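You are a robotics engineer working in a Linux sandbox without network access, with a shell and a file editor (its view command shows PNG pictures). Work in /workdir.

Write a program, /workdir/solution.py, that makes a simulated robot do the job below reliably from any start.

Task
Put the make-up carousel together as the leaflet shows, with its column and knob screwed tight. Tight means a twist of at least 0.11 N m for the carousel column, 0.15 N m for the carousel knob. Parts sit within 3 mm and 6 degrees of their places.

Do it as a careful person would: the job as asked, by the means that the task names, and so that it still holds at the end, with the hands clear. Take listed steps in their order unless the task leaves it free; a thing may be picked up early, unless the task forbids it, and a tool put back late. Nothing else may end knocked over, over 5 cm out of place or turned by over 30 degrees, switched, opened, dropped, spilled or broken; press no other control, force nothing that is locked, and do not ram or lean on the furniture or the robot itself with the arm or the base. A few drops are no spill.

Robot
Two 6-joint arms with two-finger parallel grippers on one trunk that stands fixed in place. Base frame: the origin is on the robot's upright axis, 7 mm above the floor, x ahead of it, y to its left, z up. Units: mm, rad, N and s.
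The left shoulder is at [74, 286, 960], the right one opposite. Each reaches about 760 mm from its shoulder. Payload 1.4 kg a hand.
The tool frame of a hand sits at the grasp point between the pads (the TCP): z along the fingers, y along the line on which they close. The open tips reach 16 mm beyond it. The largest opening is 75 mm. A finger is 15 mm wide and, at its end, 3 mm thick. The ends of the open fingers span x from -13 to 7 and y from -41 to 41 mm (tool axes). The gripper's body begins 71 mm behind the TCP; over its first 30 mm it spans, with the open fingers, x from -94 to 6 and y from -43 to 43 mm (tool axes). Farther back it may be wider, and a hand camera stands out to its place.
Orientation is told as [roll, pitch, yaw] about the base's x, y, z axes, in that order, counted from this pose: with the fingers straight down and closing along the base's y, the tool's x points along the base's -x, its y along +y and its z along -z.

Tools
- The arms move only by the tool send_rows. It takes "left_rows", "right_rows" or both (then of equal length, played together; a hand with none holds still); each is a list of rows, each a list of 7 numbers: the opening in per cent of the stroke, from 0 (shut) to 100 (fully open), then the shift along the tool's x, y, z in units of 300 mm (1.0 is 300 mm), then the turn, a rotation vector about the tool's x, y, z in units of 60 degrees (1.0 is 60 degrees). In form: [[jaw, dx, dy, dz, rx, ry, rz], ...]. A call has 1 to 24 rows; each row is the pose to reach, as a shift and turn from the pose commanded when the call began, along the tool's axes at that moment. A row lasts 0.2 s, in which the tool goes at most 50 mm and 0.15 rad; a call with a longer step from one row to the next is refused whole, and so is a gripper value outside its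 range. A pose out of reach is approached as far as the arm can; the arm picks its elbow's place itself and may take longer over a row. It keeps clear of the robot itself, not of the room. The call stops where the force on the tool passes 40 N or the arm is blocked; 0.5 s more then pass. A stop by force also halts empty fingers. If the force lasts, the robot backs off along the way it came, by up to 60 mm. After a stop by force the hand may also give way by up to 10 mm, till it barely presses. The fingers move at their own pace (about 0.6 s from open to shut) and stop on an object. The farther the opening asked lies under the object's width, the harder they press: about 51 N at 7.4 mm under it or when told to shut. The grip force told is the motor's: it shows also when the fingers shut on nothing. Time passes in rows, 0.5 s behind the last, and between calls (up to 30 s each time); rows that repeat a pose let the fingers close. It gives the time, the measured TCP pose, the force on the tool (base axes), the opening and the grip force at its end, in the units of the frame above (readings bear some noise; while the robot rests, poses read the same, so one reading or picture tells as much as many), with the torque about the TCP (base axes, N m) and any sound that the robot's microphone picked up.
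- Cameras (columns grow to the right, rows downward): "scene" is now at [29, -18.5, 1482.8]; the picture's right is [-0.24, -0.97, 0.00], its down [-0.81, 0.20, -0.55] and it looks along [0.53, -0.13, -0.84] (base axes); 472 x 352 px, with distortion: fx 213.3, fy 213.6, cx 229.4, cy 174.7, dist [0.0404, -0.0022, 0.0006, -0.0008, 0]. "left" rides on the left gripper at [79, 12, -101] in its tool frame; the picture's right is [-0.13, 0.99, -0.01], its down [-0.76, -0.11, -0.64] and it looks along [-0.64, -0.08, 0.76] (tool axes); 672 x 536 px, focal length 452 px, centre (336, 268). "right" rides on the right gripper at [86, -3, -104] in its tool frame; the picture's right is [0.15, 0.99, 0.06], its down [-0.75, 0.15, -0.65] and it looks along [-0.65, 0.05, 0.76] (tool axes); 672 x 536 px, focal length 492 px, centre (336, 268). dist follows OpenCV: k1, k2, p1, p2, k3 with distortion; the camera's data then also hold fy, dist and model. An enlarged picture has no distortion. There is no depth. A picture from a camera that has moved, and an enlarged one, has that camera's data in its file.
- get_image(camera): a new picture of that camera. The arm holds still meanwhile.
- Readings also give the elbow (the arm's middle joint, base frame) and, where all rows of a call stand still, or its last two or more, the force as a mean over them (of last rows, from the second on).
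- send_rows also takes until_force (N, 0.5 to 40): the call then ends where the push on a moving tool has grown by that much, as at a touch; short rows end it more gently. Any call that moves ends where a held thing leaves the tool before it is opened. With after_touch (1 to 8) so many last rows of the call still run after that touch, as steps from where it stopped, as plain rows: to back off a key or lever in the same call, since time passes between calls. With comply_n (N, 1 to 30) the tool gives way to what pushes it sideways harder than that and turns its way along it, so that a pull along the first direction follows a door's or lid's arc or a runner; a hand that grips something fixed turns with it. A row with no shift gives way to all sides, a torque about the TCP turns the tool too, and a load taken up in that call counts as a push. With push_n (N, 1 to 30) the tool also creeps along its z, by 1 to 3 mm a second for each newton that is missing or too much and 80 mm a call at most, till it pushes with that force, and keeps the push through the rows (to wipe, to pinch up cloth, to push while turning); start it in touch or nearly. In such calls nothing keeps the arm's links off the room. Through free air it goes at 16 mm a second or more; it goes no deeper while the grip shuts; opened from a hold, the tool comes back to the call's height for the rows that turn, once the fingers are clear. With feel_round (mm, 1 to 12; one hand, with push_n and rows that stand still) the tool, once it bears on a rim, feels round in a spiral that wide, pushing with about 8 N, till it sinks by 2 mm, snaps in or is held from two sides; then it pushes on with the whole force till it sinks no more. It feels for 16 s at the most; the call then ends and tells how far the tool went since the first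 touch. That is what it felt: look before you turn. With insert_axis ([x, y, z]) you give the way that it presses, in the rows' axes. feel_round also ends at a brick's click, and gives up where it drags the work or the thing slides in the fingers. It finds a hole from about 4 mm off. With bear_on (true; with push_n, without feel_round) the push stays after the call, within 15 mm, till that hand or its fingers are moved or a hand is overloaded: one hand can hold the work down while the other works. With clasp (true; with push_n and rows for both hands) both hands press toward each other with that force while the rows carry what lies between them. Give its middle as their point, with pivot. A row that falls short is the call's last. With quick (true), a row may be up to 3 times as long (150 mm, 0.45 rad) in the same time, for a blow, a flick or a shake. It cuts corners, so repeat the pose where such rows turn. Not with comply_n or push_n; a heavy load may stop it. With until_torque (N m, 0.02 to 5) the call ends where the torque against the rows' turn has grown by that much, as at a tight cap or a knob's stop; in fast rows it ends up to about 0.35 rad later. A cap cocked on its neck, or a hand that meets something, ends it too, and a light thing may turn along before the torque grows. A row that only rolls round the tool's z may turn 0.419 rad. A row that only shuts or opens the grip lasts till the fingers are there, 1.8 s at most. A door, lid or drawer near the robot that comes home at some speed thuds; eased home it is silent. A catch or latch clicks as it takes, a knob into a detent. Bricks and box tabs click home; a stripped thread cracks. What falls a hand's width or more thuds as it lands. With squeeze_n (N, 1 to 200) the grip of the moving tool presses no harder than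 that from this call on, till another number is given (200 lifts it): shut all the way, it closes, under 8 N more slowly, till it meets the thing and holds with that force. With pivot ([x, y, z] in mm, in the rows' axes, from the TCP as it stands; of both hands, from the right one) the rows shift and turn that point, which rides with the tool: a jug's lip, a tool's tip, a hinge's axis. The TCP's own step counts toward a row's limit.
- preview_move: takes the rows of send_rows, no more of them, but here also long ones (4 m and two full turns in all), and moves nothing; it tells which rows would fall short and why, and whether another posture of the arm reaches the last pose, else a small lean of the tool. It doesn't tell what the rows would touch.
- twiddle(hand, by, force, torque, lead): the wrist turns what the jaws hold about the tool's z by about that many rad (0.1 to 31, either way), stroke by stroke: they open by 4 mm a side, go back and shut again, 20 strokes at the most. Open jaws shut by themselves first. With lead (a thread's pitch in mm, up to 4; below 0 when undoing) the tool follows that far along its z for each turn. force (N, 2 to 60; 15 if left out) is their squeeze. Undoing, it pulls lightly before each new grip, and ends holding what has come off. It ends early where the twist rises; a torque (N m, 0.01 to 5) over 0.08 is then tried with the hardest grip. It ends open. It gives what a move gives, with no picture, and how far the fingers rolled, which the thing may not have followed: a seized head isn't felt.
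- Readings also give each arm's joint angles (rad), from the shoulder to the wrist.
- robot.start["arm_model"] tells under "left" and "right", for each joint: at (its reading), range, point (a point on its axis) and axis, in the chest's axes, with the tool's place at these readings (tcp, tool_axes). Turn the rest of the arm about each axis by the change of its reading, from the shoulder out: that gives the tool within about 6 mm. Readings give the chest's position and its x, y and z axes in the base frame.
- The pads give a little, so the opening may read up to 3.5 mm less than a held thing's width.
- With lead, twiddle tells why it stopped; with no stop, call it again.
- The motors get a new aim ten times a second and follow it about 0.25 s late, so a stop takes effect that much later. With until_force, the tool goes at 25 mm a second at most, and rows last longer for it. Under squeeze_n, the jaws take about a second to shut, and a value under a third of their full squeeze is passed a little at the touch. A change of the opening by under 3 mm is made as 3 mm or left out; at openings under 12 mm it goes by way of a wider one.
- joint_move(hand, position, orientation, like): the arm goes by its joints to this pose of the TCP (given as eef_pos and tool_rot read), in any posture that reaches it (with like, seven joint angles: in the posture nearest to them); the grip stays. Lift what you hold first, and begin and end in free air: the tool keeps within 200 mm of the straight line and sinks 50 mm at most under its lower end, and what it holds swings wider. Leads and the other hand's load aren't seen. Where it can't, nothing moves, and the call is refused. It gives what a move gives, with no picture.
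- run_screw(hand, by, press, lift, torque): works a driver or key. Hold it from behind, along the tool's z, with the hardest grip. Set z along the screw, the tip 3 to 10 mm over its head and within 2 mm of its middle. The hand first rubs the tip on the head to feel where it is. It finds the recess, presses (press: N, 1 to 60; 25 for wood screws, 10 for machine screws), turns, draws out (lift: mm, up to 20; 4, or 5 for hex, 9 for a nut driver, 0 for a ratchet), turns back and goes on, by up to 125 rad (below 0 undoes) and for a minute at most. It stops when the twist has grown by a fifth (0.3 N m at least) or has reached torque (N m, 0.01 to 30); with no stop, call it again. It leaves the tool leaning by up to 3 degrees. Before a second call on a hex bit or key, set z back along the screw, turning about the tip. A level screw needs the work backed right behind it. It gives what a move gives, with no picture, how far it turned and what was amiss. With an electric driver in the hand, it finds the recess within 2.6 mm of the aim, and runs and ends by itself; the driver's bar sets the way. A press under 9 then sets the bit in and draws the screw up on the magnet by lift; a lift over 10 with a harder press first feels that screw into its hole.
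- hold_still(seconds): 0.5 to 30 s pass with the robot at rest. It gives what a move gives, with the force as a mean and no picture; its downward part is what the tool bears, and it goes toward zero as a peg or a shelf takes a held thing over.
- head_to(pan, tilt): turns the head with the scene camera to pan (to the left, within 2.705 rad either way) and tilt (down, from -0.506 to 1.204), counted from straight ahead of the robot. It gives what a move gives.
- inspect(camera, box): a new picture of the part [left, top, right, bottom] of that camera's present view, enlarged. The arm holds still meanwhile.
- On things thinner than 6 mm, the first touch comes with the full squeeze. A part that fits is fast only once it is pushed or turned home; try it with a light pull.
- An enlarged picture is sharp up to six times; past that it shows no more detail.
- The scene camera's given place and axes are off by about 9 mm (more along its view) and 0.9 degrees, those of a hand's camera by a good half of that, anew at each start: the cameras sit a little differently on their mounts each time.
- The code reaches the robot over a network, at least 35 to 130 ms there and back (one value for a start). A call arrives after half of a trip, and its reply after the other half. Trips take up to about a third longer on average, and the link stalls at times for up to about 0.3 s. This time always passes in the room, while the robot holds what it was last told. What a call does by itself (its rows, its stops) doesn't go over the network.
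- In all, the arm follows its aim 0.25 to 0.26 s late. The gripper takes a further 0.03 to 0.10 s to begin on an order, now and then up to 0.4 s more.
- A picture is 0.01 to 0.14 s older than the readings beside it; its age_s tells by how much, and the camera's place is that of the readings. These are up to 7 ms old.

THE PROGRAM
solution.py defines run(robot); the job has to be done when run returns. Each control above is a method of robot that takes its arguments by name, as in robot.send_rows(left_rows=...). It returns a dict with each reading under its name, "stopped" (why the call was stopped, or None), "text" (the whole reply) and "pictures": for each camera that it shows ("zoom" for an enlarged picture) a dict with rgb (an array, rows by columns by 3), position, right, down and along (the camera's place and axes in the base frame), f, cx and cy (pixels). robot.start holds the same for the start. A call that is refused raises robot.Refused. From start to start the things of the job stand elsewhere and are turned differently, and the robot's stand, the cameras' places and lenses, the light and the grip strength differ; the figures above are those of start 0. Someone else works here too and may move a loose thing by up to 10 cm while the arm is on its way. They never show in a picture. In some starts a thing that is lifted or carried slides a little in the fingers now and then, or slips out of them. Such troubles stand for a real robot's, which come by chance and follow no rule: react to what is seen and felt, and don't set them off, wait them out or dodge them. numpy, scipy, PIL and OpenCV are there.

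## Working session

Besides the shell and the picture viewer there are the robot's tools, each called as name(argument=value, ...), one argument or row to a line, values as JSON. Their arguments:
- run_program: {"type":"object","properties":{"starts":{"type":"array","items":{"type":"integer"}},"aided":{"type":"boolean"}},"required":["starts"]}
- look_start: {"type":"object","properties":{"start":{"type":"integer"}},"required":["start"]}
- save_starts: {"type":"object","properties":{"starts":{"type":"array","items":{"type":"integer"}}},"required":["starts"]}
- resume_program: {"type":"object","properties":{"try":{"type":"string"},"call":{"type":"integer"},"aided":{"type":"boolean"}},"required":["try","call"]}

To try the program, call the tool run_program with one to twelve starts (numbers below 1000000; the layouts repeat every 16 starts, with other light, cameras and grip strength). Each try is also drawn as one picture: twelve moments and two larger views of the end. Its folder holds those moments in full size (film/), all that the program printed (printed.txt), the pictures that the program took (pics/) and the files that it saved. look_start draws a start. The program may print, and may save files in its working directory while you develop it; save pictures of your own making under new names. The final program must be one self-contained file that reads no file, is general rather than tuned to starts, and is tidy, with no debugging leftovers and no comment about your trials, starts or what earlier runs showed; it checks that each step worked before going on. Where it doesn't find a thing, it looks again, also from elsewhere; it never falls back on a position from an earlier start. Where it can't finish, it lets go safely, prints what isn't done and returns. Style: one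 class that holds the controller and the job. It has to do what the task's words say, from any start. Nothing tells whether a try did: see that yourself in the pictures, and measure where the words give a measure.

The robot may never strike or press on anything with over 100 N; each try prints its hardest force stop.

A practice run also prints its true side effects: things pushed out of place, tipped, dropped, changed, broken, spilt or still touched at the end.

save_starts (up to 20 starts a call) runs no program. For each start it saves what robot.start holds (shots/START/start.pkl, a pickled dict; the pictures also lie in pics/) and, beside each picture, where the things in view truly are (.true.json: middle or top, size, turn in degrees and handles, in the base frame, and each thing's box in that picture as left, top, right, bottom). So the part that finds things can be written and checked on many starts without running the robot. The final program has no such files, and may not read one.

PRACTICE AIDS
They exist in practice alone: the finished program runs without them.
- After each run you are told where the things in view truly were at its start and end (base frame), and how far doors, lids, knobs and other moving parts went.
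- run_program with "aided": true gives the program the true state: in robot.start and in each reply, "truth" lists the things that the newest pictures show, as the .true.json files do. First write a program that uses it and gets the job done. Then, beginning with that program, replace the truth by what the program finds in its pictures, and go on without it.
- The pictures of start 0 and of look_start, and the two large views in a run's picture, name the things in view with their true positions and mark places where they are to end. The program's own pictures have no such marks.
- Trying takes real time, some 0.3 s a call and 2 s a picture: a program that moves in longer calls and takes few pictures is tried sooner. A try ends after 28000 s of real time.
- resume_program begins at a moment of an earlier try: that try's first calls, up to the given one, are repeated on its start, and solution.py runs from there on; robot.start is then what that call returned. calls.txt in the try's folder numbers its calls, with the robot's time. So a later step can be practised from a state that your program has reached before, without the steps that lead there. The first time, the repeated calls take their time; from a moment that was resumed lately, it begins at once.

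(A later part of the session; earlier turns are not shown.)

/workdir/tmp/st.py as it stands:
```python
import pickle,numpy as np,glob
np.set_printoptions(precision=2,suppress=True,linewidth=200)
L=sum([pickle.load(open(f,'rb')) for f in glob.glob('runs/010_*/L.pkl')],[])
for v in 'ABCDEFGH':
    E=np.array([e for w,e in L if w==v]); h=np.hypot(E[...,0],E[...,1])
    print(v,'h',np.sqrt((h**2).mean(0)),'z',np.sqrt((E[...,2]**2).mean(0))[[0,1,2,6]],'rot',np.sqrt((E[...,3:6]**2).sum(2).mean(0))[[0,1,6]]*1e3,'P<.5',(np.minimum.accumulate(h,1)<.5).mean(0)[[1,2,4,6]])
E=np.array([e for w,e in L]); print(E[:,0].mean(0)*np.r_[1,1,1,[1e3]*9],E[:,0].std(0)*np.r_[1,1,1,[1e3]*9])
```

```bash
cd /workdir && cat src/c_estimate.py
```

```text
# ---------------------------------------------------------------- the job

TABLE, SCALE, HEAD = 0, 1, slice(2, 8)
GOOD_FIT, SURE_FIT = 0.41, 0.46
NUDGED = np.array([4, 4, 0.3, 0.005, 0.005, 0.1])
SLIPPED = np.array([4, 0.3, 4, 0.03, 0.15, 0.03])
SEARCH_ORDER = ("lower tier", "upper tier", "foot", "cup", "divider", "column", "knob", "ring")
FOREIGN_HEIGHT, TRUNK_RADIUS, ARMS_APART = 28, 140, 12
JOINT_SPARE, RISE, PINCH = 0.06, 65, 19
ABOVE, BEHIND, ALONG = np.array([(1, 0), (0.1, 1), (0, 1)])
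PITCH, MOST_TURNS, SNUG, TIGHT = 1.25, 12, 0.22, 0.42
ATTEMPTS, MOST_STEPS = 6, 40
LIFTING = np.array([0, -1, 0, 1, 0, 0])


class CarouselJob:
    """The estimate of the world, the control of both arms and the job's steps."""

    def __init__(self, robot):
        self.robot = robot
        self.random = np.random.default_rng(0)
        self.state = np.array([738.0, 1.0, 0, 0, 0, 0, 0, 0])
        self.covariance = np.diag([10, 0.05, 5, 5, 8, 0.01, 0.01, 0.01]) ** 2
        self.arms = [self.make_arm("left", 1), self.make_arm("right", -1)]
        self.parts = [Record(slot=self.add_states(np.zeros(6)), kind=kind, shape=shape, pose=None,
                             parent=None, arm=None, seat=None, fitted=False, tight=False,
                             marked=True, upright=0, doubted=False, seen=None, style=None)
                      for kind, shape in SHAPES.items() for _ in range(COUNTS.get(kind, 1))]
        self.foot, self.ring, self.lower, self.column, self.upper, self.knob, self.holder = (
            part for part in self.parts if part.kind not in COUNTS)
        self.lens = robot.start["pictures"]["scene"]
        self.table_room = self.free_room = np.full(MAP_POINTS.shape[:2], 999.0)
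        self.overview = self.reserved = None
        self.prepared, self.mishaps = False, 0
        self.note(robot.start)

    # ------------------------------------------------------------ the estimate

    @property
    def scale(self):
        return self.state[SCALE]

    def add_states(self, spreads):
        first = len(self.state)
        self.state = np.pad(self.state, (0, len(spreads)))
        self.covariance = np.pad(self.covariance, (0, len(spreads)))
        self.covariance[first:, first:] = np.diag(spreads) ** 2
        return slice(first, len(self.state))

    def make_arm(self, name, side):
        base, read = shift(60, side * 300, 960), read_pose(self.robot.start, name)
        return Record(name=name, side=side, base=base, read=read, aim=read,
                      joints=joints_for(base, read), directions=np.zeros(6),
                      opening=STROKE, jaw=STROKE,
                      mount=inverse(read) @ camera_pose(self.robot.start["pictures"][name]),
                      mount_slot=self.add_states([3.3, 3.3, 4.5, 0.006, 0.006, 0.006]),
                      base_slot=self.add_states(BASE_ERRORS),
                      error_slot=self.add_states(np.ones(JOINT_ERRORS.size + len(BUILD_ERRORS))),
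                      drift_slot=self.add_states(DRIFT))

    def note(self, reply):
        """Take in the readings that a call gave."""
        self.reply = reply
        for arm in self.arms:
            arm.opening = reply[arm.name + "_grip_width"]
            self.note_pose(arm, read_pose(reply, arm.name))

    def note_pose(self, arm, read):
        joints = joints_for(arm.base, read)
        change = joints - arm.joints
        arm.read, arm.joints = read, joints
        arm.directions = np.clip(arm.directions + change / 0.003, -1, 1)
        arm.frames = joint_frames(arm.base, joints)
        arm.twists = error_twists(arm.frames, joints, arm.directions)
        # What the error model leaves over is new at every posture.
        kept, slot = np.exp(-length(change) / 0.5), arm.drift_slot
        self.state[slot] *= kept
        self.covariance[slot] *= kept
        self.covariance[:, slot] *= kept
        self.unsettle(arm, np.sqrt(1 - kept ** 2) * np.interp(joints[2], (0.3, 0.9), (2.5, 1)))

    def floor(self):
        """The base frame in the world, and the slopes of its twist by the state."""
        slopes = np.zeros((6, len(self.state)))
        slopes[2, TABLE] = -1
        return shift(z=-self.state[TABLE]), slopes

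    def corrected(self, pose, slopes, slot):
        """A pose and its slopes, after the twist that the state holds in a slot."""
        pose = pose @ motion(self.state[slot])
        slopes[:, slot] += adjoint(pose)
        return pose, slopes

    def locate_hand(self, arm):
        error, slopes = self.floor()
        twist, twist_slopes = base_error(arm.joints, self.state[arm.base_slot])
        slopes[:, arm.base_slot] = adjoint(error @ arm.base) @ twist_slopes
        error = error @ arm.base @ motion(twist) @ inverse(arm.base)
        for twists, step in zip(arm.twists, motion(arm.twists @ self.state[arm.error_slot])):
            slopes[:, arm.error_slot] += adjoint(error) @ twists
            error = error @ step
        return self.corrected(error @ arm.read, slopes, arm.drift_slot)

    def locate_camera(self, view):
        if view.arm:
            hand, slopes = self.locate_hand(view.arm)
            return self.corrected(hand @ view.arm.mount, slopes, view.arm.mount_slot)
        floor, slopes = self.floor()
        return self.corrected(floor @ view.given, slopes, HEAD)

    def locate_carrier(self, part):
        if part.arm:
            return self.locate_hand(part.arm)
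        if part.parent:
            return self.locate(part.parent)
        return np.eye(4), np.zeros((6, len(self.state)))

    def locate(self, part):
        carrier, slopes = self.locate_carrier(part)
        return self.corrected(carrier @ part.pose, slopes, part.slot)

    def where(self, part):
        return self.locate(part)[0]

    def hand(self, arm):
        return self.locate_hand(arm)[0]

    def loosen(self, part, spreads, frame=None):
        """Allow for a motion of the part, given in a frame (level axes if none)."""
        pose = self.where(part)
        frame = shift(*self.middle(part)) if frame is None else frame
        root = adjoint(inverse(pose) @ frame) * spreads
        self.covariance[part.slot, part.slot] += root @ root.T

    def middle(self, part):
        return self.where(part)[:3] @ (0, 0, part.shape.height * self.scale / 2, 1)

    def put(self, part, pose, spreads, parent=None, arm=None, frame=None, kept=(0,) * 6):
        """Set a part's pose in the world and what carries it from now on.

        What is known of the twist components that are marked in kept is carried
        over. These and the new spreads are in the frame (level axes if none).
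        """
        slopes = self.locate(part)[1] if any(kept) else 0
        part.parent, part.arm = parent, arm
        carrier, carrier_slopes = self.locate_carrier(part)
        part.pose = inverse(carrier) @ pose
        frame = shift(*self.middle(part)) if frame is None else frame
        rows = ((adjoint(inverse(pose) @ frame) * kept) @ adjoint(inverse(frame))
                @ (slopes - carrier_slopes))
        self.covariance[part.slot] = rows @ self.covariance
        self.covariance[:, part.slot] = self.covariance @ rows.T
        self.loosen(part, spreads, frame)

    def spread(self, slopes, blur):
        return slopes @ self.covariance @ slopes.T + np.diag(blur ** 2)

    def update(self, fit):
        """Take a fitted outline into the estimate."""
        cross = self.covariance @ fit.slopes.T
        gain = cross @ np.linalg.inv(np.eye(7) + fit.information @ self.spread(fit.slopes, fit.blur))
        self.state += gain @ fit.pull
        self.covariance -= gain @ fit.information @ cross.T
        self.covariance = (self.covariance + self.covariance.T) / 2
        for part in self.known():
            part.pose = part.pose @ motion(self.state[part.slot])
            self.state[part.slot] = 0

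    def known(self):
        return [part for part in self.parts if part.pose is not None]

    def of_kind(self, kind):
        return [part for part in self.parts if part.kind == kind]

    def lose(self, part):
        part.pose = part.parent = part.arm = part.seen = None
        part.fitted = part.tight = False

    def in_holder(self, part):
        return part.kind == "divider" and not (part.arm or part.parent) and part.pose[2, 2] > 0.93

    def robot_balls(self, arm):
        """Balls that fill an arm and its hand, in the world."""
        return np.r_[move_balls(self.hand(arm), hand_balls(arm.opening, arm.mount[:3, 3])),
                     move_balls(self.floor()[0], arm_balls(arm.frames))]

    # ------------------------------------------------------------ seeing

    def view_from(self, picture, arm=None):
        """A view, with what stands in the way of sight at this moment."""
        view = make_view(picture, arm)
        if arm:
            self.note_pose(arm, view.given @ inverse(arm.mount))
        view.balls = move_balls(inverse(self.locate_camera(view)[0]),
                                np.vstack([self.robot_balls(each) for each in self.arms]))
        return view

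    def hand_view(self, arm):
        return self.view_from(self.robot.get_image(camera=arm.name)["pictures"][arm.name], arm)

    def in_sight(self, view, part, pose, seen, points):
        """Which points of a part can be seen; pose is in the world, seen in the camera."""
        local = apply(seen, points)
        shown = in_picture(view, project(view, local)) & (local[:, 2] > 40)
        if not shown.any():
            return shown
        eye = inverse(seen)[:3, 3]
        shown &= ~hidden_by_part(part.shape, points / self.scale, eye / self.scale, -0.4)
        shown &= ~hidden_by_balls(view.balls, local, np.zeros(3))
        line = unit(local.mean(0))
        size = length(local - local.mean(0)).max()
        for other in self.known():
            if other is part:
                continue
            frame = inverse(pose) @ self.where(other)
            middle = (seen @ frame)[:3] @ (0, 0, other.shape.height / 2, 1)
            reach = size + 1.1 * np.hypot(other.shape.radius, other.shape.height / 2)
            if length(middle - line * (middle @ line)) < reach:
                both = apply(inverse(frame), np.r_[points, [eye]]) / self.scale
                shown &= ~hidden_by_part(other.shape, both[:-1], both[-1], 0)
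        return shown

    def visible_edges(self, view, part, pose, seen):
        edges = outline(part.shape, inverse(seen)[:3, 3] / self.scale, part.marked) * self.scale
        if self.in_holder(part):
            edges = edges[edges[:, 2] > 12]
        return edges[self.in_sight(view, part, pose, seen, edges[:, :3])]

    def fit(self, view, part, sighted=False):
        """Fit a part's outline near where it is expected; None if it isn't in sight.

        A part that was just sighted in this view keeps to its place in it.
        """
        camera, camera_slopes = self.locate_camera(view)
        pose, slopes = self.locate(part)
        seen = inverse(camera) @ pose
        slopes = np.r_[adjoint(inverse(pose)) @ (slopes - camera_slopes),
                       np.eye(1, len(self.state), SCALE) / self.scale]
        blur = 0.1 * np.r_[1, 1, 1, np.full(4, 1 / part.shape.radius)]
        spread = 1.5 * self.spread(slopes, 4 * blur)
        facing = abs(unit(inverse(seen)[:3, 3])[1]) if part.kind == "divider" else np.inf
        # Seen edge on, a plate tells little of how it lies within its own plane.
        blur[[0, 2, 4]] *= 1 + 1.5 / max(facing, 0.08) ** 2
        blur *= 10 if part is self.holder else 1
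        if sighted:
            across = np.c_[np.cross(unit(inverse(seen)[:3, 3]), np.eye(3)), np.zeros((3, 4))]
            spread = np.linalg.inv(np.linalg.inv(spread) + across.T @ across / 3 ** 2)
        fit = fit_outline(view, lambda at: self.visible_edges(view, part, pose, at),
                          seen, spread, self.random)
        if fit:
            fit.slopes, fit.blur, fit.facing = slopes, blur, facing
        return fit

    def surprise(self, fit):
        """The square of how far a fit would move the estimate, in standard deviations."""
        spread = self.spread(fit.slopes, fit.blur)
        pull = np.linalg.solve(np.eye(7) + fit.information @ spread, fit.pull)
        return pull @ spread @ pull

    def freedom(self, part):
        """What moves if a part does so unnoticed: the body, its spreads and their frame."""
        if part.arm:
            return part, SLIPPED, self.hand(part.arm)
        if not part.fitted:
            return part, NUDGED, None
        wide = (self.lower, self.upper) if self.lower.fitted else (self.foot,)
        return self.foot, NUDGED * (part in wide), None

    def observe(self, view, part):
        """Look for a part where it is expected, then as far off as it may have moved.

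        True if it is there, False if it isn't, None if the view can't tell.
        """
        fit = self.fit(view, part)
        if not fit or len(fit.edges) < np.clip(len(part.shape.edges) / 5, 35, 90):
            return None
        edge_on = fit.facing < 0.15
        if edge_on and (fit.score < GOOD_FIT or self.surprise(fit) > 16):
            return None
        body, spreads, frame = self.freedom(part)
        if fit.score < SURE_FIT + 0.05 and spreads.any() and not edge_on:
            before = self.covariance.copy()
            self.loosen(body, spreads, frame)
            second = self.fit(view, part)
            self.covariance = before
            if second and second.score > fit.score + 0.05 and len(second.edges) >= 35:
                fit = second
        if fit.score < GOOD_FIT or (self.surprise(fit) > 25 and not spreads.any()):
            return False
        for share in (0.1, 0.3, 1, 3):
            if self.surprise(fit) > 16:
                self.loosen(body, spreads * share, frame)
                if view.arm:
                    self.unsettle(view.arm, 1)
        self.update(fit)
        return True

    def look(self, view, parts=None):
        """Observe the parts in a view, the clearest first, and note which were seen."""
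        camera = inverse(self.locate_camera(view)[0])

        def clearness(part):
            pose = self.where(part)
            edges = self.visible_edges(view, part, pose, camera @ pose)
            return len(edges) * (part.kind != "divider")

        parts = sorted(parts or self.known(), key=clearness, reverse=True)
        before, outcomes = self.snapshot(), []
        # A false first match makes the others fail, so then another part goes first.
        for first in range(3):
            self.revert(before)
            for part in parts[first:] + parts[:first]:
                part.seen = self.observe(view, part)
            seen = [part.seen for part in parts]
            outcomes.append((seen.count(True) - seen.count(False), self.snapshot()))
            if seen.count(False) <= max(seen.count(True) / 3, 1):
                break
        self.revert(max(outcomes, key=lambda outcome: outcome[0])[1])

    def snapshot(self):
        return self.state.copy(), self.covariance.copy(), [dict(vars(part)) for part in self.parts]
< truncated lines 324-375 >
...      """A sharp view of the whole table, pieced together from enlarged pictures."""
        focal, size = 850, np.array([1340, 670])
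        whole = np.zeros((*size[::-1], 3), np.uint8)
        for bearing in itertools.product((-0.52, 0.52, 0), (-0.1925, 0.1925)):
            tile = self.enlarged(np.array(bearing), focal)
            ratio = focal / tile["f"]
            offset = size / 2 - 0.5 - ratio * (np.array([tile["cx"], tile["cy"]]) - 0.5)
            cv2.warpAffine(np.asarray(tile["rgb"], np.uint8), np.c_[np.eye(2) * ratio, offset],
                           size.tolist(), whole, borderMode=cv2.BORDER_TRANSPARENT)
        return self.view_from(dict(tile, rgb=whole, f=focal, cx=size[0] / 2, cy=size[1] / 2))

    # ------------------------------------------------------------ finding

    def view_tints(self, view):
        """The tints of a view's pixels, counted from the table's."""
        x, y = grid(np.arange(420, 740, 10), np.arange(-500, 200, 10))
        pixels = project(view, apply(inverse(self.locate_camera(view)[0]), np.c_[x, y, 0 * x]))
        pixels = np.r_[pixels[in_picture(view, pixels)], [view.size / 3]]
        tint = tints(view.image)
        return tint - np.median(sample(tint, pixels[None])[0], axis=0)

    def map_table(self, view):
        """Map how far each spot lies from the table's rim and from foreign things."""
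        pixels = project(view, apply(inverse(self.locate_camera(view)[0]), MAP_POINTS))
        tint = self.view_tints(view)
        bare = sample(has_colour("table", tint).astype(np.float32), pixels) > 0.5
        lit = bare & (sample(tint, pixels)[..., 0] > -0.5)
        _, labels, sizes, _ = cv2.connectedComponentsWithStats(
            cv2.erode(lit.astype(np.uint8), np.ones((5, 5))))
        largest = labels == 1 + sizes[1:, cv2.CC_STAT_AREA].argmax()
        table = cv2.fillConvexPoly(np.zeros(bare.shape, np.uint8),
                                   cv2.convexHull(cv2.findNonZero(largest.astype(np.uint8))), 1)
        self.table_room = MAP_CELL * cv2.distanceTransform(table, cv2.DIST_L2, 5)
        foreign = table & ~bare & (sample(self.unexplained(view), pixels) > 0.5)
        _, labels, sizes, _ = cv2.connectedComponentsWithStats(
            cv2.morphologyEx(foreign, cv2.MORPH_OPEN, np.ones((3, 3))))
        foreign = (labels > 0) & (sizes[labels, cv2.CC_STAT_AREA] > 50)
        self.free_room = MAP_CELL * cv2.distanceTransform(np.uint8(~foreign), cv2.DIST_L2, 5)

    def rest_poses(self, part, usual=True):
        """The usual, or else the unusual, ways for a part to rest on the table."""
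        shape, yaws = part.shape, spins(36)
        centred = shift(z=-shape.height * self.scale / 2)
        standing = np.eye(4)[None]
        lying = yaws @ shift(z=shape.radius * self.scale) @ turn("y", 90 * DEG) @ centred
        if part.kind == "divider":
            if usual:
                return spins(72)[:36] @ shift(z=8 * self.scale)
            leans = turn("x", np.radians([0, 20, 40, 60, 75, 90])) @ turn("y", [0.2, 0, 0, 0, 0, 0])
            heights = shift(z=self.scale * np.array([31, 31, 28, 23, 16, 8]))
            return (yaws[:, None] @ heights @ leans @ centred).reshape(-1, 4, 4)
        if shape.colour == "gold":
            return lying if usual else standing
        return lying if part.kind == "cup" and not usual else standing

    def likely_poses(self, view, part, rests, tint, fresh):
        """The places on the table where a part's colour and outline match best."""
        camera = inverse(self.locate_camera(view)[0])
        coloured = has_colour(part.shape.colour, tint).astype(np.float32)
        density, grown = cv2.blur(coloured * fresh, (25, 25)), cv2.dilate(coloured, np.ones((3, 3)))
        border = edge_directions(cv2.merge([cv2.GaussianBlur(30 * coloured, (0, 0), 1)] * 3))
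        view = Record(**{**vars(view),
                         "fields": {0: (edge_field(view, 0) + border) * fresh[..., None]}})
        dx, dy = grid(*[np.arange(-51, 52, 3.0)] * 2)
        height = (rests[0] @ (0, 0, part.shape.height * 0.8, 1))[2]
        poses, scores = [np.zeros((0, 4, 4))], [[]]
        for x, y in zip(*grid(np.arange(290, 900, 105), np.arange(-680, 640, 105))):
            spots = np.c_[x + dx, y + dy, height + 0 * dx]
            near = sample(density, project(view, apply(camera, spots))[None])[0] > 0.06
            near &= (on_map(self.table_room, spots) > 0) & (self.reach_to(spots).min(0) < 790)
            for rest in rests if near.any() else ():
                eye = inverse(camera @ shift(x, y) @ rest)[:3, 3] / self.scale
                edges = outline(part.shape, eye, part.shape.fold <= 2)
                edges = thinned(edges[~hidden_by_part(part.shape, edges[:, :3], eye, -0.4)], 48)
                trial = shift(x + dx[near], y + dy[near]) @ rest
                points = apply(camera @ trial, coloured_points(part.shape, eye)[:20] * self.scale)
                covered = sample(grown, project(view, points)).mean(1)
                match = edge_match(view, edges * self.scale, camera @ trial, 1.5)
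                match *= np.minimum(covered / (0.8 if part.kind == "divider" else 0.25), 1) ** 2
                best = np.argsort(-match)[:40]
                poses.append(trial[best])
                scores.append(match[best])
        poses = np.vstack(poses)[np.argsort(-np.concatenate(scores))]
        return spaced(poses, 11, 8 + COUNTS.get(part.kind, 0))

    def unexplained(self, view, but=None):
        """A mask of the pixels that show none of the known parts, but one."""
        camera = inverse(self.locate_camera(view)[0])
        mask = np.ones(view.image.shape[:2], np.float32)
        for part in self.known():
            for piece in () if part is but else part.shape.pieces:
                points = apply(camera @ self.where(part), piece * self.scale)
                if points[:, 2].min() > 20:
                    hull = cv2.convexHull(project(view, points).round().astype(np.int32))
                    cv2.fillConvexPoly(mask, hull, 0)
        return cv2.erode(mask, np.ones((3, 3)))

    def looks_right(self, view, part, seen, tint):
        """Whether a part, so seen, has its colour, and has some bare table round it."""
        def share(colour, points):
            return has_colour(colour, sample(tint, project(view, apply(seen, points))[None])).mean()

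        shape = part.shape
        covered = share(shape.colour, coloured_points(shape, inverse(seen)[:3, 3]) * self.scale)
        if part.kind == "divider" and (
                covered < 0.65 or share("plum", shape.edges[:, :3] * 1.25 - 6 * UP) > 0.8
                or share("pink", shape.inside) > share("plum", shape.inside) + 0.5):
            return False
        around = apply(inverse(self.where(part)) @ shift(*self.middle(part)[:2]),
                       circle_edge(max(shape.radius, shape.height / 2) + 22, 0)[:, :3])
        return covered > 0.25 and share("table", around) > 0.2

    def overlaps(self, part):
        """Whether a part, where it is thought to be, would run into another."""
        points = apply(self.where(part), part.shape.inside * self.scale)
        least = 6 if part.kind == "divider" and part.upright else -0.5 if part.upright else -2
        return any(self.distance(other, points).min() < least
                   for other in self.known() if other not in (part, self.holder))

    def distance(self, part, points):
        """Signed distance of points in the world from a part."""
        local = apply(inverse(self.where(part)), points) / self.scale
        return distance_to(part.shape, local) * self.scale

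    def find(self, view, kind, usual=True, earlier=()):
        """Search a view of the table for the lost parts of one kind."""
        lost = [part for part in self.of_kind(kind) if part.pose is None]
        if not lost:
            return
        tint, fresh = self.view_tints(view), self.unexplained(view, self.holder)
        toppled = kind == "divider" and not usual
        lean = 0.03 if kind in ("divider", "knob", "column") or not usual else 0.001
        resting = (8, 0.15, 0.15) if toppled else (20 * lean, lean, lean)
        least = SURE_FIT + 0.06 if toppled else GOOD_FIT if kind == "divider" else SURE_FIT

        def attempt(part, pose):
            part.marked, part.upright = part.shape.fold <= 2 and not toppled, 0 if toppled else np.inf
            part.doubted = kind == "divider" and (toppled or self.prepared)
            self.put(part, pose, (3 + 3 * toppled, 3, *resting, 4 * lean))
            fit = None if self.overlaps(part) else self.fit(view, part, sighted=True)
            good = (fit and fit.score > least and fit.facing > 0.3 * toppled
                    and self.looks_right(view, part, fit.pose, tint)
                    and sample(fresh, project(view, apply(fit.pose, part.shape.inside))[None]).mean() > 0.1)
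            part.pose = None
            return fit if good else None

        poses = self.likely_poses(view, lost[0], self.rest_poses(lost[0], usual), tint, fresh)
        fits = [(attempt(lost[0], pose), pose) for pose in (*earlier, *poses)]
        fits = sorted((pair for pair in fits if pair[0]),
                      key=lambda pair: (0.3 - pair[0].score) * np.sqrt(len(pair[0].edges)))
        wanted = len(lost)
        for first, pose in fits:
            fit = lost and first.score > fits[0][0].score - 0.1 and attempt(lost[0], pose)
            if fit:
                part = lost.pop(0)
                self.put(part, pose, (200, 200, *resting, 20 * lean))
                self.update(fit)
                if part.shape.fold > 2:
                    self.observe_turn(view, part)
                fresh = self.unexplained(view, self.holder)
        if len(lost) < wanted:
            self.find(view, kind, usual, [pose for _, pose in fits])

    def find_all(self, view):
        # After a mishap, a lost divider may well have toppled.
        if self.mishaps % 2:
            self.find(view, "divider", False)
        for usual, kind in itertools.product((True, False), SEARCH_ORDER):
            self.find(view, kind, usual)

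    def forget_missing(self, view):
        """Give up the places of the loose parts that a view of the table doesn't bear out."""
        camera, tint = inverse(self.locate_camera(view)[0]), self.view_tints(view)
        for part in self.loose():
            if part.seen and part.kind == "divider" and not part.parent:
                part.seen = bool(self.looks_right(view, part, camera @ self.where(part), tint))
            if part.seen is False:
                self.lose(part)

    def find_carousel(self, view):
        """See anew where the carousel stands and how its tiers are turned."""
        base = self.lower if self.lower.fitted else self.foot
        if base.fitted and base.seen is False:
            now, tint = self.where(base), self.view_tints(view)
            rests = shift(*-now[:2, 3]) @ now[None]
            for pose in self.likely_poses(view, base, rests, tint, np.ones_like(tint[..., 0]))[:1]:
                self.put(self.foot, pose @ inverse(now) @ self.foot.pose, NUDGED)
            self.look(view)
        dividers = [part for part in self.of_kind("divider") if part.fitted]

        def match(pose):
            self.lower.pose = pose
            return sum(fit.score for fit in (self.fit(view, part) for part in dividers) if fit)

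        if self.lower.fitted:
            self.observe_turn(view, self.upper if self.upper.fitted else self.lower)
        if len(dividers) < len(SLOTS) and any(part.seen is False for part in dividers):
            self.lower.pose = max(self.lower.pose @ spins(6), key=match)

    def find_holder(self, view):
        """Search for the holder under the dividers that stand in it."""
        poses = np.array([self.where(part) for part in self.known() if self.in_holder(part)])
        if self.holder.seen or len(poses) < 3:
            return
        self.lose(self.holder)
        camera, shape = inverse(self.locate_camera(view)[0]), self.holder.shape
        guess = (shift(*np.median(poses[:, :2, 3], 0))
                 @ turn("z", np.angle(-np.exp(2j * heading(poses)).sum()) / 2))
        x, y, yaw = grid(np.arange(-50, 51, 2), np.arange(-26, 27, 2), np.arange(-14, 15, 1.5) * DEG)
        poses = guess @ turn("z", yaw) @ shift(x, y)
        eye = inverse(camera @ guess)[:3, 3] / self.scale
        edges = shape.edges[~hidden_by_part(shape, shape.edges[:, :3], eye, -0.4)]
        masked = Record(**{**vars(view),
                           "fields": {0: edge_field(view, 0) * self.unexplained(view)[..., None]}})
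        poses = poses[np.argsort(-edge_match(masked, edges * self.scale, camera @ poses, 1.5))]
        fits = []
        for pose in spaced(poses, 6, 8):
            self.put(self.holder, pose, (2, 2, 0.02, 0.001, 0.001, 0.02))
            fits.append((self.fit(view, self.holder, sighted=True), pose))
        fit, pose = max(fits, key=lambda pair: pair[0].score if pair[0] else 0)
        self.put(self.holder, pose, (30, 30, 0.02, 0.001, 0.001, 0.2))
        if fit and fit.score > GOOD_FIT:
            self.update(fit)

    def observe_top(self, view, part):
        """Weigh up which long edge of a divider has the round corners, and take that as its top."""
        pose, marks = self.where(part), part.shape.edges[:part.shape.marks] * self.scale
        seen = inverse(self.locate_camera(view)[0]) @ pose
        over = shift(z=part.shape.height * self.scale) @ turn("x", np.pi)
        for sign, way in ((1, np.eye(4)), (-1, over)):
            shown = marks[self.in_sight(view, part, pose @ way, seen @ way, marks[:, :3])]
            if len(shown):
                part.upright += sign * len(shown) * (edge_match(view, shown, seen[None] @ way, 0.7)[0] - 0.1)
        if part.upright < 0:
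            part.upright *= -1
            self.put(part, pose @ over, np.zeros(6), part.parent, part.arm, kept=(1,) * 6)

    def observe_turn(self, view, part):
        """Find how a tier is turned, from scratch, by its ribs or seats."""
        pose, shape = self.where(part), part.shape
        seen = inverse(self.locate_camera(view)[0]) @ pose
        fine = turn("z", np.arange(-5, 5, 0.5) * DEG)
        turns, scores = [], []
        for coarse in turn("z", (np.arange(0, 360 / shape.fold, 10) + 5 - 180 / shape.fold) * DEG):
            marks = shape.edges[:shape.marks] * self.scale
            marks = marks[self.in_sight(view, part, pose @ coarse, seen @ coarse, marks[:, :3])]
            if len(marks) > 12:
                turns += list(coarse @ fine)
                scores += list(edge_match(view, marks, seen @ coarse @ fine, 0.7))
        if turns:
            part.marked = True
            self.put(part, pose @ turns[np.argmax(scores)], (0.5, 0.5, 0, 0, 0, 0.02),
                     part.parent, part.arm, pose, kept=(1, 1, 1, 1, 1, 0))
        return self.observe(view, part)
```

```bash
cd /workdir && sed -n 1,30p src/a_geometry.py; grep -n "^def \|^[A-Z_]* = \|^class " src/a_geometry.py | cut -c1-110 | sed -n 1,200p | awk 'NR>0' | head -5; sed -n '/^def grip_style/,$p' src/a_geometry.py | head -120
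```

```text
"""Put the make-up carousel together with two soft arms and three cameras.

One Kalman filter holds the errors of the arms and cameras, the table's height,
the parts' scale and every part's pose. It is fed by fitting the parts' outlines
to the edges in the pictures. Grips and paths are chosen by reach and clearance.

Lengths are in mm, angles in rad. Poses are 4x4 matrices; twists are
(shift, turn). The world frame is the base frame raised to the table top.
"""
import contextlib
import itertools
from types import SimpleNamespace as Record

import cv2
import numpy as np
from scipy.spatial.distance import cdist
from scipy.spatial.transform import Rotation

DEG = np.pi / 180
UP = np.array([0.0, 0.0, 1.0])


# ---------------------------------------------------------------- rigid motions

def shift(x=0.0, y=0.0, z=0.0):
    """Translations; the arguments may be arrays."""
    offset = np.stack(np.broadcast_arrays(x, y, z), -1)
    out = np.tile(np.eye(4), offset.shape[:-1] + (1, 1))
    out[..., :3, 3] = offset
    return out
19:DEG = np.pi / 180
20:UP = np.array([0.0, 0.0, 1.0])
25:def shift(x=0.0, y=0.0, z=0.0):
33:def turn(axis, angle):
43:def inverse(pose):
```

```bash
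cd /workdir && sed -n 324,378p src/c_estimate.py; sed -n 440,546p src/a_geometry.py
```

```text
    def revert(self, snapshot):
        self.state, self.covariance = snapshot[0].copy(), snapshot[1].copy()
        for part, fields in zip(self.parts, snapshot[2]):
            vars(part).update(fields)

    def unsettle(self, arm, amount):
        """Allow for more of the tool's twist that its readings don't show."""
        self.covariance[arm.drift_slot, arm.drift_slot] += np.diag(amount * DRIFT) ** 2

    def observe_fingers(self, view):
        """Learn how a hand's camera sits from the outline of its own fingers."""
        arm = view.arm
        mount = arm.mount @ motion(self.state[arm.mount_slot])
        edges = []
        for side in (1, -1):
            pad_shows = side * mount[1, 3] < arm.opening / 2 - 8
            for corners in [FINGER_OUTSIDE] + [FINGER_BACK] * int(pad_shows):
                corners = (corners + (0, arm.opening / 2, 0)) * (1, side, 1)
                edges += [segment_edge(a, b, 2) for a, b in zip(corners, corners[1:])]
        edges = np.vstack(edges)
        slopes = np.zeros((7, len(self.state)))
        slopes[:6, arm.mount_slot] = -adjoint(mount)
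        blur = np.array([0.2, 0.1, 0.2, 0.005, 0.005, 0.005, 0.004])
        fit = fit_outline(
            view, lambda seen: edges[in_picture(view, project(view, apply(seen, edges[:, :3])), 45)],
            inverse(mount), self.spread(slopes, blur), self.random)
        if not fit or fit.score < GOOD_FIT:
            return False
        fit.slopes, fit.blur = slopes, blur
        self.update(fit)
        return True

    def enlarged(self, bearing, focal):
        """An enlarged picture of the head camera, round a bearing (right, down)."""
        lens = self.lens
        size = np.array(lens["rgb"].shape[1::-1])
        square = np.dot(bearing, bearing)
        k1, k2 = lens.get("dist", (0, 0))[:2]
        middle = (lens["cx"], lens["cy"]) + (1 + k1 * square + k2 * square ** 2) * lens["f"] * bearing
        half = size / 2 * lens["f"] / focal
        middle = np.clip(middle, half, size - half)
        box = np.r_[middle - half, middle + half].round(2).tolist()
        return self.robot.inspect(camera="scene", box=box)["pictures"]["zoom"]

    def head_view(self, point):
        """A close view of a point from the head."""
        local = inverse(self.locate_camera(self.overview)[0])[:3] @ np.r_[point, 1]
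        return self.view_from(self.enlarged(local[:2] / local[2], 1300))

    def table_view(self):
        """A sharp view of the whole table, pieced together from enlarged pictures."""
        focal, size = 850, np.array([1340, 670])
        whole = np.zeros((*size[::-1], 3), np.uint8)
        for bearing in itertools.product((-0.52, 0.52, 0), (-0.1925, 0.1925)):
SEAT_OFFSET = 47.0
SLOT_OFFSET = 55.5
SEATS = spins(3) @ shift(SEAT_OFFSET, 0, 4)
SLOTS = spins(6) @ shift(SLOT_OFFSET, 0, 4)
SHAPES = {
    "foot": make_shape(
        "pale", tubes=[(0, 0, 0, 72, 0, 8), (0, 0, 0, 66, 8, 14), (0, 0, 0, 8, 13, 45),
                       (0, 0, 0, 5.4, 44, 48)],
        circles=[(72, 0), (72, 8), (66, 14), (5.4, 48)], walls=[(8, 16, 8, 44)]),
    "ring": make_shape(
        "pale", tubes=[(0, 0, 8.5, 24, 0, 11)], circles=[(24, 11), (8.5, 11), (8.5, 0)]),
    "lower tier": make_shape(
        "pink", tubes=[(0, 0, 0, 94, 0, 4), (0, 0, 91, 94, 0, 28), (0, 0, 0, 20, 0, 36),
                       (0, 0, 0, 4, 35, 48)],
        boxes=[(k * 60 * DEG, r, y, 4, r + 7, y + 3.4, 27)
               for k in range(6) for r in (20, 84) for y in (-5.15, 1.75)],
        circles=[(94, 0), (94, 28), (91, 28), (91, 4), (20, 36)], walls=[(4, 37, 4, 46)],
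        marks=rib_edges(), fold=6),
    "divider": make_shape(
        "plum", boxes=[(0, -35, -1.5, 0, 35, 1.5, 45), (0, -31, -1.5, 0, 31, 1.5, 50)],
        lines=face_edges([(0, 0), (35, 0), (35, 44)], 3) + face_edges([(29, 50), (0, 50)], 3),
        marks=face_edges([(34.8, 45.6), (33.24, 48.24), (30.6, 49.8)], 3), fold=2),
    "column": make_shape(
        "gold", tubes=[(0, 0, 0, 15, 0, 6), (0, 0, 0, 12.6, 1, 83), (0, 0, 0, 15, 78, 84),
                       (0, 0, 0, 3.8, 83, 108)],
        circles=[(15, 0), (15, 6), (15, 78), (15, 84), (4, 0)],
        walls=[(15, 0, 15, 6), (12.8, 7, 12.8, 77), (15, 78, 15, 84), (3.8, 85, 3.8, 107)]),
    "upper tier": make_shape(
        "pink", tubes=[(0, 0, 4.35, 74, 0, 4), (0, 0, 71, 74, 0, 20), (0, 0, 4.35, 15, 0, 10)]
        + [(*seat[:2, 3], 22, 24, 3, 13) for seat in SEATS],
        circles=[(74, 0), (74, 20), (71, 20), (71, 4), (15, 10), (4.35, 10)],
        marks=[circle_edge(24, 13, SEAT_OFFSET), circle_edge(20.6, 4, SEAT_OFFSET)], fold=3),
    "knob": make_shape(
        "gold", tubes=[(0, 0, 0, 12, 0, 3), (0, 0, 0, 8, 1, 41), (0, 0, 0, 13.6, 22, 37)],
        circles=[(12, 0), (13.6, 22), (13.6, 37), (4, 0)],
        walls=[(12, 2.8, 8, 8), (8, 8, 8, 18), (13.65, 22, 13.65, 37)]),
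    "cup": make_shape(
        "pale", tubes=[(0, 0, 17.8, 20, 0, 60), (0, 0, 0, 20, 0, 3)],
        circles=[(20, 60), (17.8, 60), (20, 0)], walls=[(20, 0, 20, 60)]),
    "holder": make_shape(
        "wood", boxes=[(0, -100, -30, 0, 100, 30, 8)]
        + [(0, x - 5.15, -30, 7, x + 5.15, 30, 22) for x in HOLDER_SLOTS],
        lines=holder_edges(), fold=2),
}
COUNTS = {"divider": 6, "cup": 3}
# The parts that go on the foot, in the leaflet's order: what carries them, their seats on
# it, how high over its seat a part meets what guides it, and how far it is screwed down.
PLACES = {
    "ring": Record(on="foot", seats=shift(z=[14]), mouth=34, thread=0),
    "lower tier": Record(on="foot", seats=shift(z=[24.5]) @ turn("z", SIDEWAYS), mouth=23, thread=0),
    "divider": Record(on="lower tier", seats=SLOTS, mouth=24, thread=0),
    "column": Record(on="lower tier", seats=shift(z=[36]), mouth=12, thread=5),
    "upper tier": Record(on="lower tier", seats=shift(z=120) @ spins(12)[[1, 3]], mouth=24, thread=0),
    "knob": Record(on="lower tier", seats=shift(z=[130]), mouth=14, thread=6),
    "cup": Record(on="upper tier", seats=SEATS, mouth=9, thread=0),
}


def make_style(contacts, width, opening, squeeze, pad=(-1.5, 10), fold=24, steepest=(-30, 50),
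               costs=0, rolls=(0,)):
    """A style of gripping a part.

    The pad's point (tool x and z) comes to one of the contacts, whose y axis is
    the line of closing, turned in fold ways round the part. The hand may lean
    about that line within the steepest tilts, in degrees. The costs rank the
    contacts. With a roll, the hand comes askew to a plate and swings it into line.
    """
    tilts = np.arange(steepest[0], steepest[1] + 1, 10) * DEG
    return Record(contacts=np.reshape(contacts, (-1, 1, 4, 4)), costs=np.reshape(costs, (-1, 1)),
                  width=width, opening=opening, squeeze=squeeze, spins=spins(fold),
                  rolls=turn("x", np.radians(rolls)),
                  hands=TOOL_DOWN @ turn("y", -tilts) @ shift(-pad[0], 0, -pad[1]))


# Grips on a divider: over its top edge, over another edge, or from edge to edge.
OVER_TOP = [make_style(shift([0, -20, 20], 0, 38), 3, 12.5, 20, fold=2, costs=(0, 0.6, 0.6)),
            make_style(shift([0, -26, 26], 0, 43), 3, 9, 20, fold=2, costs=(0, 0.6, 0.6)),
            make_style(shift([0, -20, 20], 0, 41), 3, 25, 20, fold=2, costs=(0, 0.6, 0.6),
                       rolls=(0, -33, 33))]
OVER_SIDE = make_style([shift(z=25) @ turn("y", angle * DEG) @ shift([-15, 0, 15], 0, half - 9)
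                        for angle, half in ((90, 35), (180, 25))], 3, 15, 20, fold=2)
OVER_SIDE_ASKEW = Record(**{**vars(OVER_SIDE), "opening": 25, "rolls": OVER_TOP[-1].rolls})
EDGE_TO_EDGE = make_style(shift([0, -12, 12], 0, 25)[:, None] @ turn("x", 90 * DEG) @ spins(2), 50, 62,
                          15, pad=(4.9, 15.5), fold=2, steepest=(0, 50), costs=(0, 0, 1, 1, 1, 1))


# For each part, the styles of gripping it in the order in which they are tried.
STYLES = {
    "foot": [make_style(shift(z=30), 16, 40, 30)],
    "ring": [make_style(shift(z=7), 48, 66, 12, pad=(1.5, 12.5), steepest=(-10, 50))],
    "lower tier": [make_style(shift(z=18) @ turn("z", 90 * DEG), 54, 70, 30, fold=6)],
    "divider": [*OVER_TOP, OVER_SIDE, OVER_SIDE_ASKEW, EDGE_TO_EDGE],
    "column": [make_style(shift(z=[24, 45, 64, 81]), 27, 46, 25, pad=(0, 9), steepest=(-130, 140),
                         costs=(0.1, 0, 0, 0.3))],
    "upper tier": [make_style(spins(24)[4:9, None] @ shift(0, 72.5, 14) @ spins(2), 3, 18, 40,
                             pad=(0, 10), fold=3)],
    "knob": [make_style(shift(z=30), 27, 46, 25, pad=(0, 9), steepest=(-130, 140))],
    "cup": [make_style(shift(z=45), 40, 58, 8, steepest=(-130, 140))],
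}
# Where the fingertips can drag a part along its x axis, and how far they open to get there.
TOWS = {
    "ring": [(0, 0, 13, 0)],
    "lower tier": [(60, 0, 14, 0)],
    "upper tier": [(x, y, 12, 0) for x in (36, 48) for y in (-16, 0, 16)],
    "column": [(0, 0, 12, 62), (0, 0, 6, 42), (0, 0, 98, 18)],
    "knob": [(0, 0, 23, 62), (0, 0, 32, 36), (0, 0, 5, 33), (0, 0, 13, 25)],
}
```

```bash
cd /workdir && cat tools/lg.sh tools/sum.sh; grep -n "RAISE\|PRINT\|TEXT" runs/029_start41/log.txt | cut -c1-220 | head -40
```

```text
#!/bin/sh
# lg.sh run start from to [exclude]
awk -v a=$3 -v b=$4 '$1>=a && $1<=b' /workdir/runs/$1_start$2/log.txt | grep -v -E "${5:-xxxx}" | sed -E 's/^ *([0-9]+) +[0-9]+ +/\1 /; s/  +/ /g; s/\[ /[/g; s/\[2,2,.*\]//; s/RuntimeError//' | cut -c1-130
#!/bin/sh
for d in /workdir/runs/$1_start*; do echo "== ${d##*/} $(grep -c 'CHECKPOINT.*True' $d/log.txt) steps; $(grep CHECKP $d/log.txt | tail -1 | awk '{print $1" calls "$2" s cpu "$NF}')"; grep -E 'RAISE|Not done|CRASH|Error|VERDICT' $d/log.txt | sed 's/RuntimeError//; s/RAISE//; s/  */ /g' | cut -c1-${2:-110} | uniq -c -f3 | sed 's/^ *1 //; s/^ *//' ; done
100: 138  238   RAISE staged drop of ring
101: 138  238 PRINT Trouble: staged drop.
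116: 157  262    RAISE RuntimeError('the right arm was stopped: stopped in row 4 (right hand): the held thing left the tool; the commanded pose is now the measured one')
117: 157  262 PRINT Trouble: the right arm was stopped: stopped in row 4 (right hand): the held thing left the tool; the commanded pose is now the measured one.
121: 160  271   RAISE RuntimeError('the ring slipped out of the fingers')
122: 160  271 PRINT Trouble: the ring slipped out of the fingers.
137: 180  294    RAISE RuntimeError('the right arm was stopped: stopped in row 1 (right hand): the held thing left the tool; the commanded pose is now the measured one')
138: 180  294 PRINT Trouble: the right arm was stopped: stopped in row 1 (right hand): the held thing left the tool; the commanded pose is now the measured one.
142: 182  299   RAISE RuntimeError('the ring slipped out of the fingers')
143: 182  299 PRINT Trouble: the ring slipped out of the fingers.
191: 245  371   RAISE staged drop of lower tier
192: 245  371 PRINT Trouble: staged drop.
357: 475  615   RAISE staged drop of divider
358: 475  615 PRINT Trouble: staged drop.
552: 759 1026     RAISE RuntimeError("the fingers don't get to the knob")
553: 759 1026 PRINT Trouble: the fingers don't get to the knob.
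708:1011 1455   TEXT heard: thud
709:1011 1455   RAISE RuntimeError('the left arm was stopped: stopped in row 7 (left hand): the held thing left the tool; the commanded pose is now the measured one')
710:1011 1455 PRINT Trouble: the left arm was stopped: stopped in row 7 (left hand): the held thing left the tool; the commanded pose is now the measured one.
714:1013 1458   RAISE RuntimeError('the cup slipped out of the fingers')
715:1013 1458 PRINT Trouble: the cup slipped out of the fingers.
763:1075 1534     RAISE RuntimeError("the cup can't be put in place as it is held")
764:1075 1534 PRINT Trouble: the cup can't be put in place as it is held.
768:1076 1536    RAISE RuntimeError("the cup can't be put in place as it is held")
769:1076 1536 PRINT Trouble: the cup can't be put in place as it is held.
773:1077 1537    RAISE RuntimeError("the cup can't be put in place as it is held")
774:1077 1537 PRINT Trouble: the cup can't be put in place as it is held.
778:1078 1538    RAISE RuntimeError("the cup can't be put in place as it is held")
779:1078 1538 PRINT Trouble: the cup can't be put in place as it is held.
783:1079 1539    RAISE RuntimeError("the cup can't be put in place as it is held")
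784:1079 1539 PRINT Trouble: the cup can't be put in place as it is held.
788:1080 1541    RAISE RuntimeError("the cup can't be put in place as it is held")
789:1080 1541 PRINT Trouble: the cup can't be put in place as it is held.
795:1081 1542     RAISE RuntimeError("the cup can't be put in place as it is held")
796:1081 1542 PRINT Trouble: the cup can't be put in place as it is held.
800:1082 1543    RAISE RuntimeError("the cup can't be put in place as it is held")
801:1082 1543 PRINT Trouble: the cup can't be put in place as it is held.
805:1083 1545    RAISE RuntimeError("the cup can't be put in place as it is held")
806:1083 1545 PRINT Trouble: the cup can't be put in place as it is held.
810:1084 1546    RAISE RuntimeError("the cup can't be put in place as it is held")
```

```bash
cd /workdir && grep -n "RAISE\|PRINT\|TEXT\|STAGED" runs/029_start38/log.txt | cut -c1-200 | head -30; cat tmp/stage.json
```

```text
97: 142  217   TEXT heard: thud
98: 142  217   RAISE RuntimeError('the left arm was stopped: stopped in row 5 (left hand): the held thing left the tool; the commanded pose is now the measured one')
99: 142  217 PRINT Trouble: the left arm was stopped: stopped in row 5 (left hand): the held thing left the tool; the commanded pose is now the measured one.
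103: 144  220   RAISE RuntimeError('the lower tier slipped out of the fingers')
104: 144  220 PRINT Trouble: the lower tier slipped out of the fingers.
299: 427  520   STAGED drop divider [ 443. -252.  188.]
300: 428  522   TEXT heard: thud
301: 429  523   RAISE staged drop of divider
302: 429  523 PRINT Trouble: staged drop.
329: 474  585    RAISE RuntimeError('the right arm was stopped: stopped in row 15 (right hand): the held thing left the tool; the commanded pose is now the measured one')
330: 474  585 PRINT Trouble: the right arm was stopped: stopped in row 15 (right hand): the held thing left the tool; the commanded pose is now the measured one.
344: 495  608    RAISE RuntimeError('the fingers missed the divider')
345: 495  608 PRINT Trouble: the fingers missed the divider.
362: 534  677  RAISE RuntimeError('a divider is nowhere to be seen')
363: 534  677 PRINT Trouble: a divider is nowhere to be seen.
379: 568  734  RAISE RuntimeError('a divider is nowhere to be seen')
380: 568  734 PRINT Trouble: a divider is nowhere to be seen.
396: 602  790  RAISE RuntimeError('a divider is nowhere to be seen')
397: 602  790 PRINT Trouble: a divider is nowhere to be seen.
404: 609  795 PRINT Not done: fitting the divider, fitting the column, tightening the column, fitting the upper tier, fitting the knob, tightening the knob, fitting the cup, fitting the cup, fitting t
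{"33": [["divider", 1, 0], ["cup", 4, 0]], "34": [["divider", 3, 0], ["divider", 6, 0.5], ["knob", 2, 0.4]], "35": [["divider", 6, 0], ["cup", 2, 0.5]], "36": [["divider", 2, 0.5], ["column", 2, 0.3]], "37": [["divider", 4, 0.45], ["upper tier", 1, 0.3]], "38": [["divider", 6, 0.5], ["cup", 3, 0.6]], "39": [["divider", 1, 0.2], ["divider", 5, 0.25]], "41": [["ring", 1, 0.6], ["lower tier", 1, 0.3], ["divider", 5, 0]], "43": [["foot", 1, 0.4], ["divider", 2, 0.1], ["cup", 2, 0.3]], "44": [["divider", 4, 0.9]], "45": [["divider", 2, 0.8]], "47": [["column", 1, 0.5], ["knob", 1, 0.5], ["cup", 1, 0.3], ["cup", 3, 0.75]]}
```

```bash
cd /workdir && tools/lg.sh 029 41 148 200 'settled' | head -50; echo; tools/lg.sh 029 41 1000 1076 'settled' | head -70; sed -n '157p;180p;1011p' runs/029_start41/calls.txt | cut -c1-300
```

```text
148 look r 0.4 foo72 rin79 kno59 cup61
152 look r 0.8 foo73 rin71 kno56 cup63
154 jaw 48.6 11.5
155 lift [-1.8 -1.6 -7.3]
156 lift [-2. -1.5 -2.1]
157 RAISE ('the right arm was stopped: stopped in row 4 (right hand): the held thing left the tool; the commanded pose is now the 
157 PRINT Trouble: the right arm was stopped: stopped in row 4 (right hand): the held thing left the tool; the commanded pose is n
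157 recover
158 set_down ring #3
158 bring_over ring #3 65
160 RAISE ('the ring slipped out of the fingers')
160 PRINT Trouble: the ring slipped out of the fingers.
160 recover
160 survey
167 look H foo69 low68 div76 div75 div78 div72 div75 div73 col62 upp75 kno61 cup82 cup83 cup80 hol55
167 lay_on ring
167 take ring #1
167 pick ring view #2
167 reach_for right ring [-0.7 1.3 19.7] 67.75
170 look r 0.5 foo76 rin69 kno57 cup51
175 look r 0.7 foo73 rin61 kno58
177 jaw 48.6 9.1
178 lift [-1.6 -1.5 -5.8]
179 lift [-0.3 0.2 0. ]
180 RAISE ('the right arm was stopped: stopped in row 1 (right hand): the held thing left the tool; the commanded pose is now the 
180 PRINT Trouble: the right arm was stopped: stopped in row 1 (right hand): the held thing left the tool; the commanded pose is n
180 recover
181 set_down ring #3
181 bring_over ring #3 65
182 RAISE ('the ring slipped out of the fingers')
182 PRINT Trouble: the ring slipped out of the fingers.
182 recover
182 survey
189 look H foo70 low68 div76 div75 div80 div72 div75 div71 col63 upp75 kno61 cup83 cup83 cup80 hol55
189 lay_on ring
189 take ring #1
189 pick ring view #2
189 reach_for right ring [1.1 1.1 19.7] 67.73
191 look r 0.4 foo88 rin63 kno47 cup68
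195 look r 0.4 foo85 rin57 kno50 cup74
198 jaw 49.0 10.6
199 lift [-2. -1.6 -6.5]
200 lift [0.3 0.7 0.3]

1000 look l 0.9 foo53 low48 div47 div55 cup60
1003 look l 0.5 foo46 low50 div53 div59 cup54 cup78
1005 jaw 40.9 7.2
1006 lift [-2.7 0.5 -5.6]
1007 lift [-0.3 -0.6 0.2]
1008 lift [0.3 -1.1 0.5]
1009 look l 1.0 foo45 low49 div45 div59 div54 col62 cup*55
1010 look H cup*59
1010 bring_over cup #3 37.21
1011 TEXT heard: thud
1011 RAISE ('the left arm was stopped: stopped in row 7 (left hand): the held thing left the tool; the commanded pose is now the m
1011 PRINT Trouble: the left arm was stopped: stopped in row 7 (left hand): the held thing left the tool; the commanded pose is no
1011 recover
1012 set_down cup #3
1012 bring_over cup #3 65
1013 RAISE ('the cup slipped out of the fingers')
1013 PRINT Trouble: the cup slipped out of the fingers.
1013 recover
1013 survey
1021 look H low71 div59 div55 div55 upp73 kno75 cup82 cup80 hol58
1021 lay_on cup
1021 take cup #3
1021 pick cup view #2
1021 reach_for right cup [-3.1 -5.5 53.9] 59.32
1024 look r 1.7 cup83 cup81 cup73
1032 look r 0.3 cup80 cup70 cup66
1037 jaw 40.9 6.1
1038 lift [-0.6 -1. -4.7]
1039 lift [-0.7 -0.8 -1.9]
1040 lift [0.6 0.4 1.6]
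1041 look r 0.9 cup80 cup*56 cup75
1042 look H cup*?76
1042 bring_over cup #3 37.21
1043 insert cup
1044 look r 1.7 upp59 kno65 cup70 cup*57 cup51
1045 look H cup*78 upp60
1048 look r 1.1 upp59 kno67 cup71 cup*55 cup54
1049 look H cup*84 upp56
1057 offset insert [0.2 0.6 1.1 0.1 -0.1 -0.2]
1057 let_go cup [360.7 -84.5 154.1] [1,1,3,0.04,0.04,0.04] upper tier
1062 look r 0.4 upp73 kno65 cup71 cup76(1.2,0d) cup54
1062 check_seat cup right 0
1062 offset sits [-1.2 -0.3 0.1 -0.1 0.2 0.1]
1062 CHECKPOINT lay_on ('cup',) True cpu 71
1062 lay_on cup
1062 take cup #2
1062 pick cup view #2
1063 reach_for left cup [-9.8 2.6 46.3] 59.30
1065 look l 0.6 cup72
1068 look l 0.2 cup66
1070 jaw 40.9 7.6
1071 lift [-0.1 -0.3 -1.8]
1072 lift [-1. -0.1 -1.3]
1073 lift [-1. -1. -2.3]
1074 look l 0.1 cup*55
1075 look H cup*72
1075 set_down cup #3
1075 bring_over cup #3 65
1075 RAISE ("the cup can't be put in place as it is held")
1075 PRINT Trouble: the cup can't be put in place as it is held.
1075 recover
1076 set_down cup #3
1076 bring_over cup #3 65
1076 RAISE ("the cup can't be put in place as it is held")
1076 PRINT Trouble: the cup can't be put in place as it is held.
1076 recover
157 262.2 s send_rows
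180 294.2 s send_rows
1011 1454.9 s send_rows
```

```bash
cd /workdir && diff -rq src src_029; cat tools/st.py; grep -n "STAGED" runs/029_start{34,36,37,39,43}/log.txt | cut -c1-120
```

```text
import sys; sys.path.insert(0,'/workdir/tools')
from off import *
import glob
def state(run,start,n):
    d,v,parts=pickle.load(open(f'/workdir/runs/{run:03d}_start{start}/v{n:04d}.pkl','rb'))
    j=CarouselJob.__new__(CarouselJob)
    cps=sorted(int(f.split('cp')[-1][:-4]) for f in glob.glob(f'/workdir/runs/{run:03d}_start{start}/cp*.pkl'))
    if cps: vars(j).update(pickle.load(open(f'/workdir/runs/{run:03d}_start{start}/cp{([c for c in cps if c<=n] or cps[:1])[-1]}.pkl','rb'))[1])
    vars(j).update(d); v.image=cv2.imdecode(v.image,1).astype(np.float32)
    for p in j.parts: p.shape=SHAPES[p.kind]
    return j,v
def tw(T): return np.r_[T[:3,3],turn_vector(T)/DEG].round(1)
def truth(j,*kinds):
    return [(NAMES.get(t['name'],t['name'])[:3],t['centre'],t.get('yaw'),t.get('tilt')) for t in j.truth or [] if NAMES.get(t['name']) in kinds]
def cp(run,start,word):
    """the job at the last checkpoint whose line holds word"""
    d=f'/workdir/runs/{run:03d}_start{start}'; L=[l for l in open(d+'/log.txt') if 'CHECKPOINT' in l and word in l]
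    if not L: return None
    j=CarouselJob.__new__(CarouselJob); j.n,v=pickle.load(open(f'{d}/cp{int(L[-1].split()[0])}.pkl','rb')); vars(j).update(v); j.mishaps=0
    for p in j.parts:
        p.shape=SHAPES[p.kind]; p.style=STYLES.get(p.kind,[0])[0]; p.doubted=getattr(p,'doubted',False)
    return j
_cp=cp
def cp(run,start,word):
    j=_cp(run,start,word)
    if j and not hasattr(j,'reserved') and j.spot is not None: j.reserved=np.r_[j.spot,94*j.scale+10][None]
    return j
runs/029_start34/log.txt:204: 271  355   STAGED drop divider [ 441. -392.  103.]
runs/029_start34/log.txt:285: 392  483   STAGED drop divider [ 483. -271.  148.]
runs/029_start36/log.txt:186: 282  359   STAGED drop divider [ 461. -152.  141.]
runs/029_start37/log.txt:242: 365  476   STAGED drop divider [391. -79. 208.]
runs/029_start39/log.txt:156: 215  302   STAGED drop divider [ 435. -369.  134.]
runs/029_start39/log.txt:276: 371  453   STAGED drop divider [ 441. -328.  160.]
runs/029_start43/log.txt:78: 114  172    STAGED drop foot [597. -38.  76.]
runs/029_start43/log.txt:207: 282  357   STAGED drop divider [ 558. -359.  122.]
runs/029_start43/log.txt:723:1019 1304   STAGED drop cup [503. 205. 167.]
```

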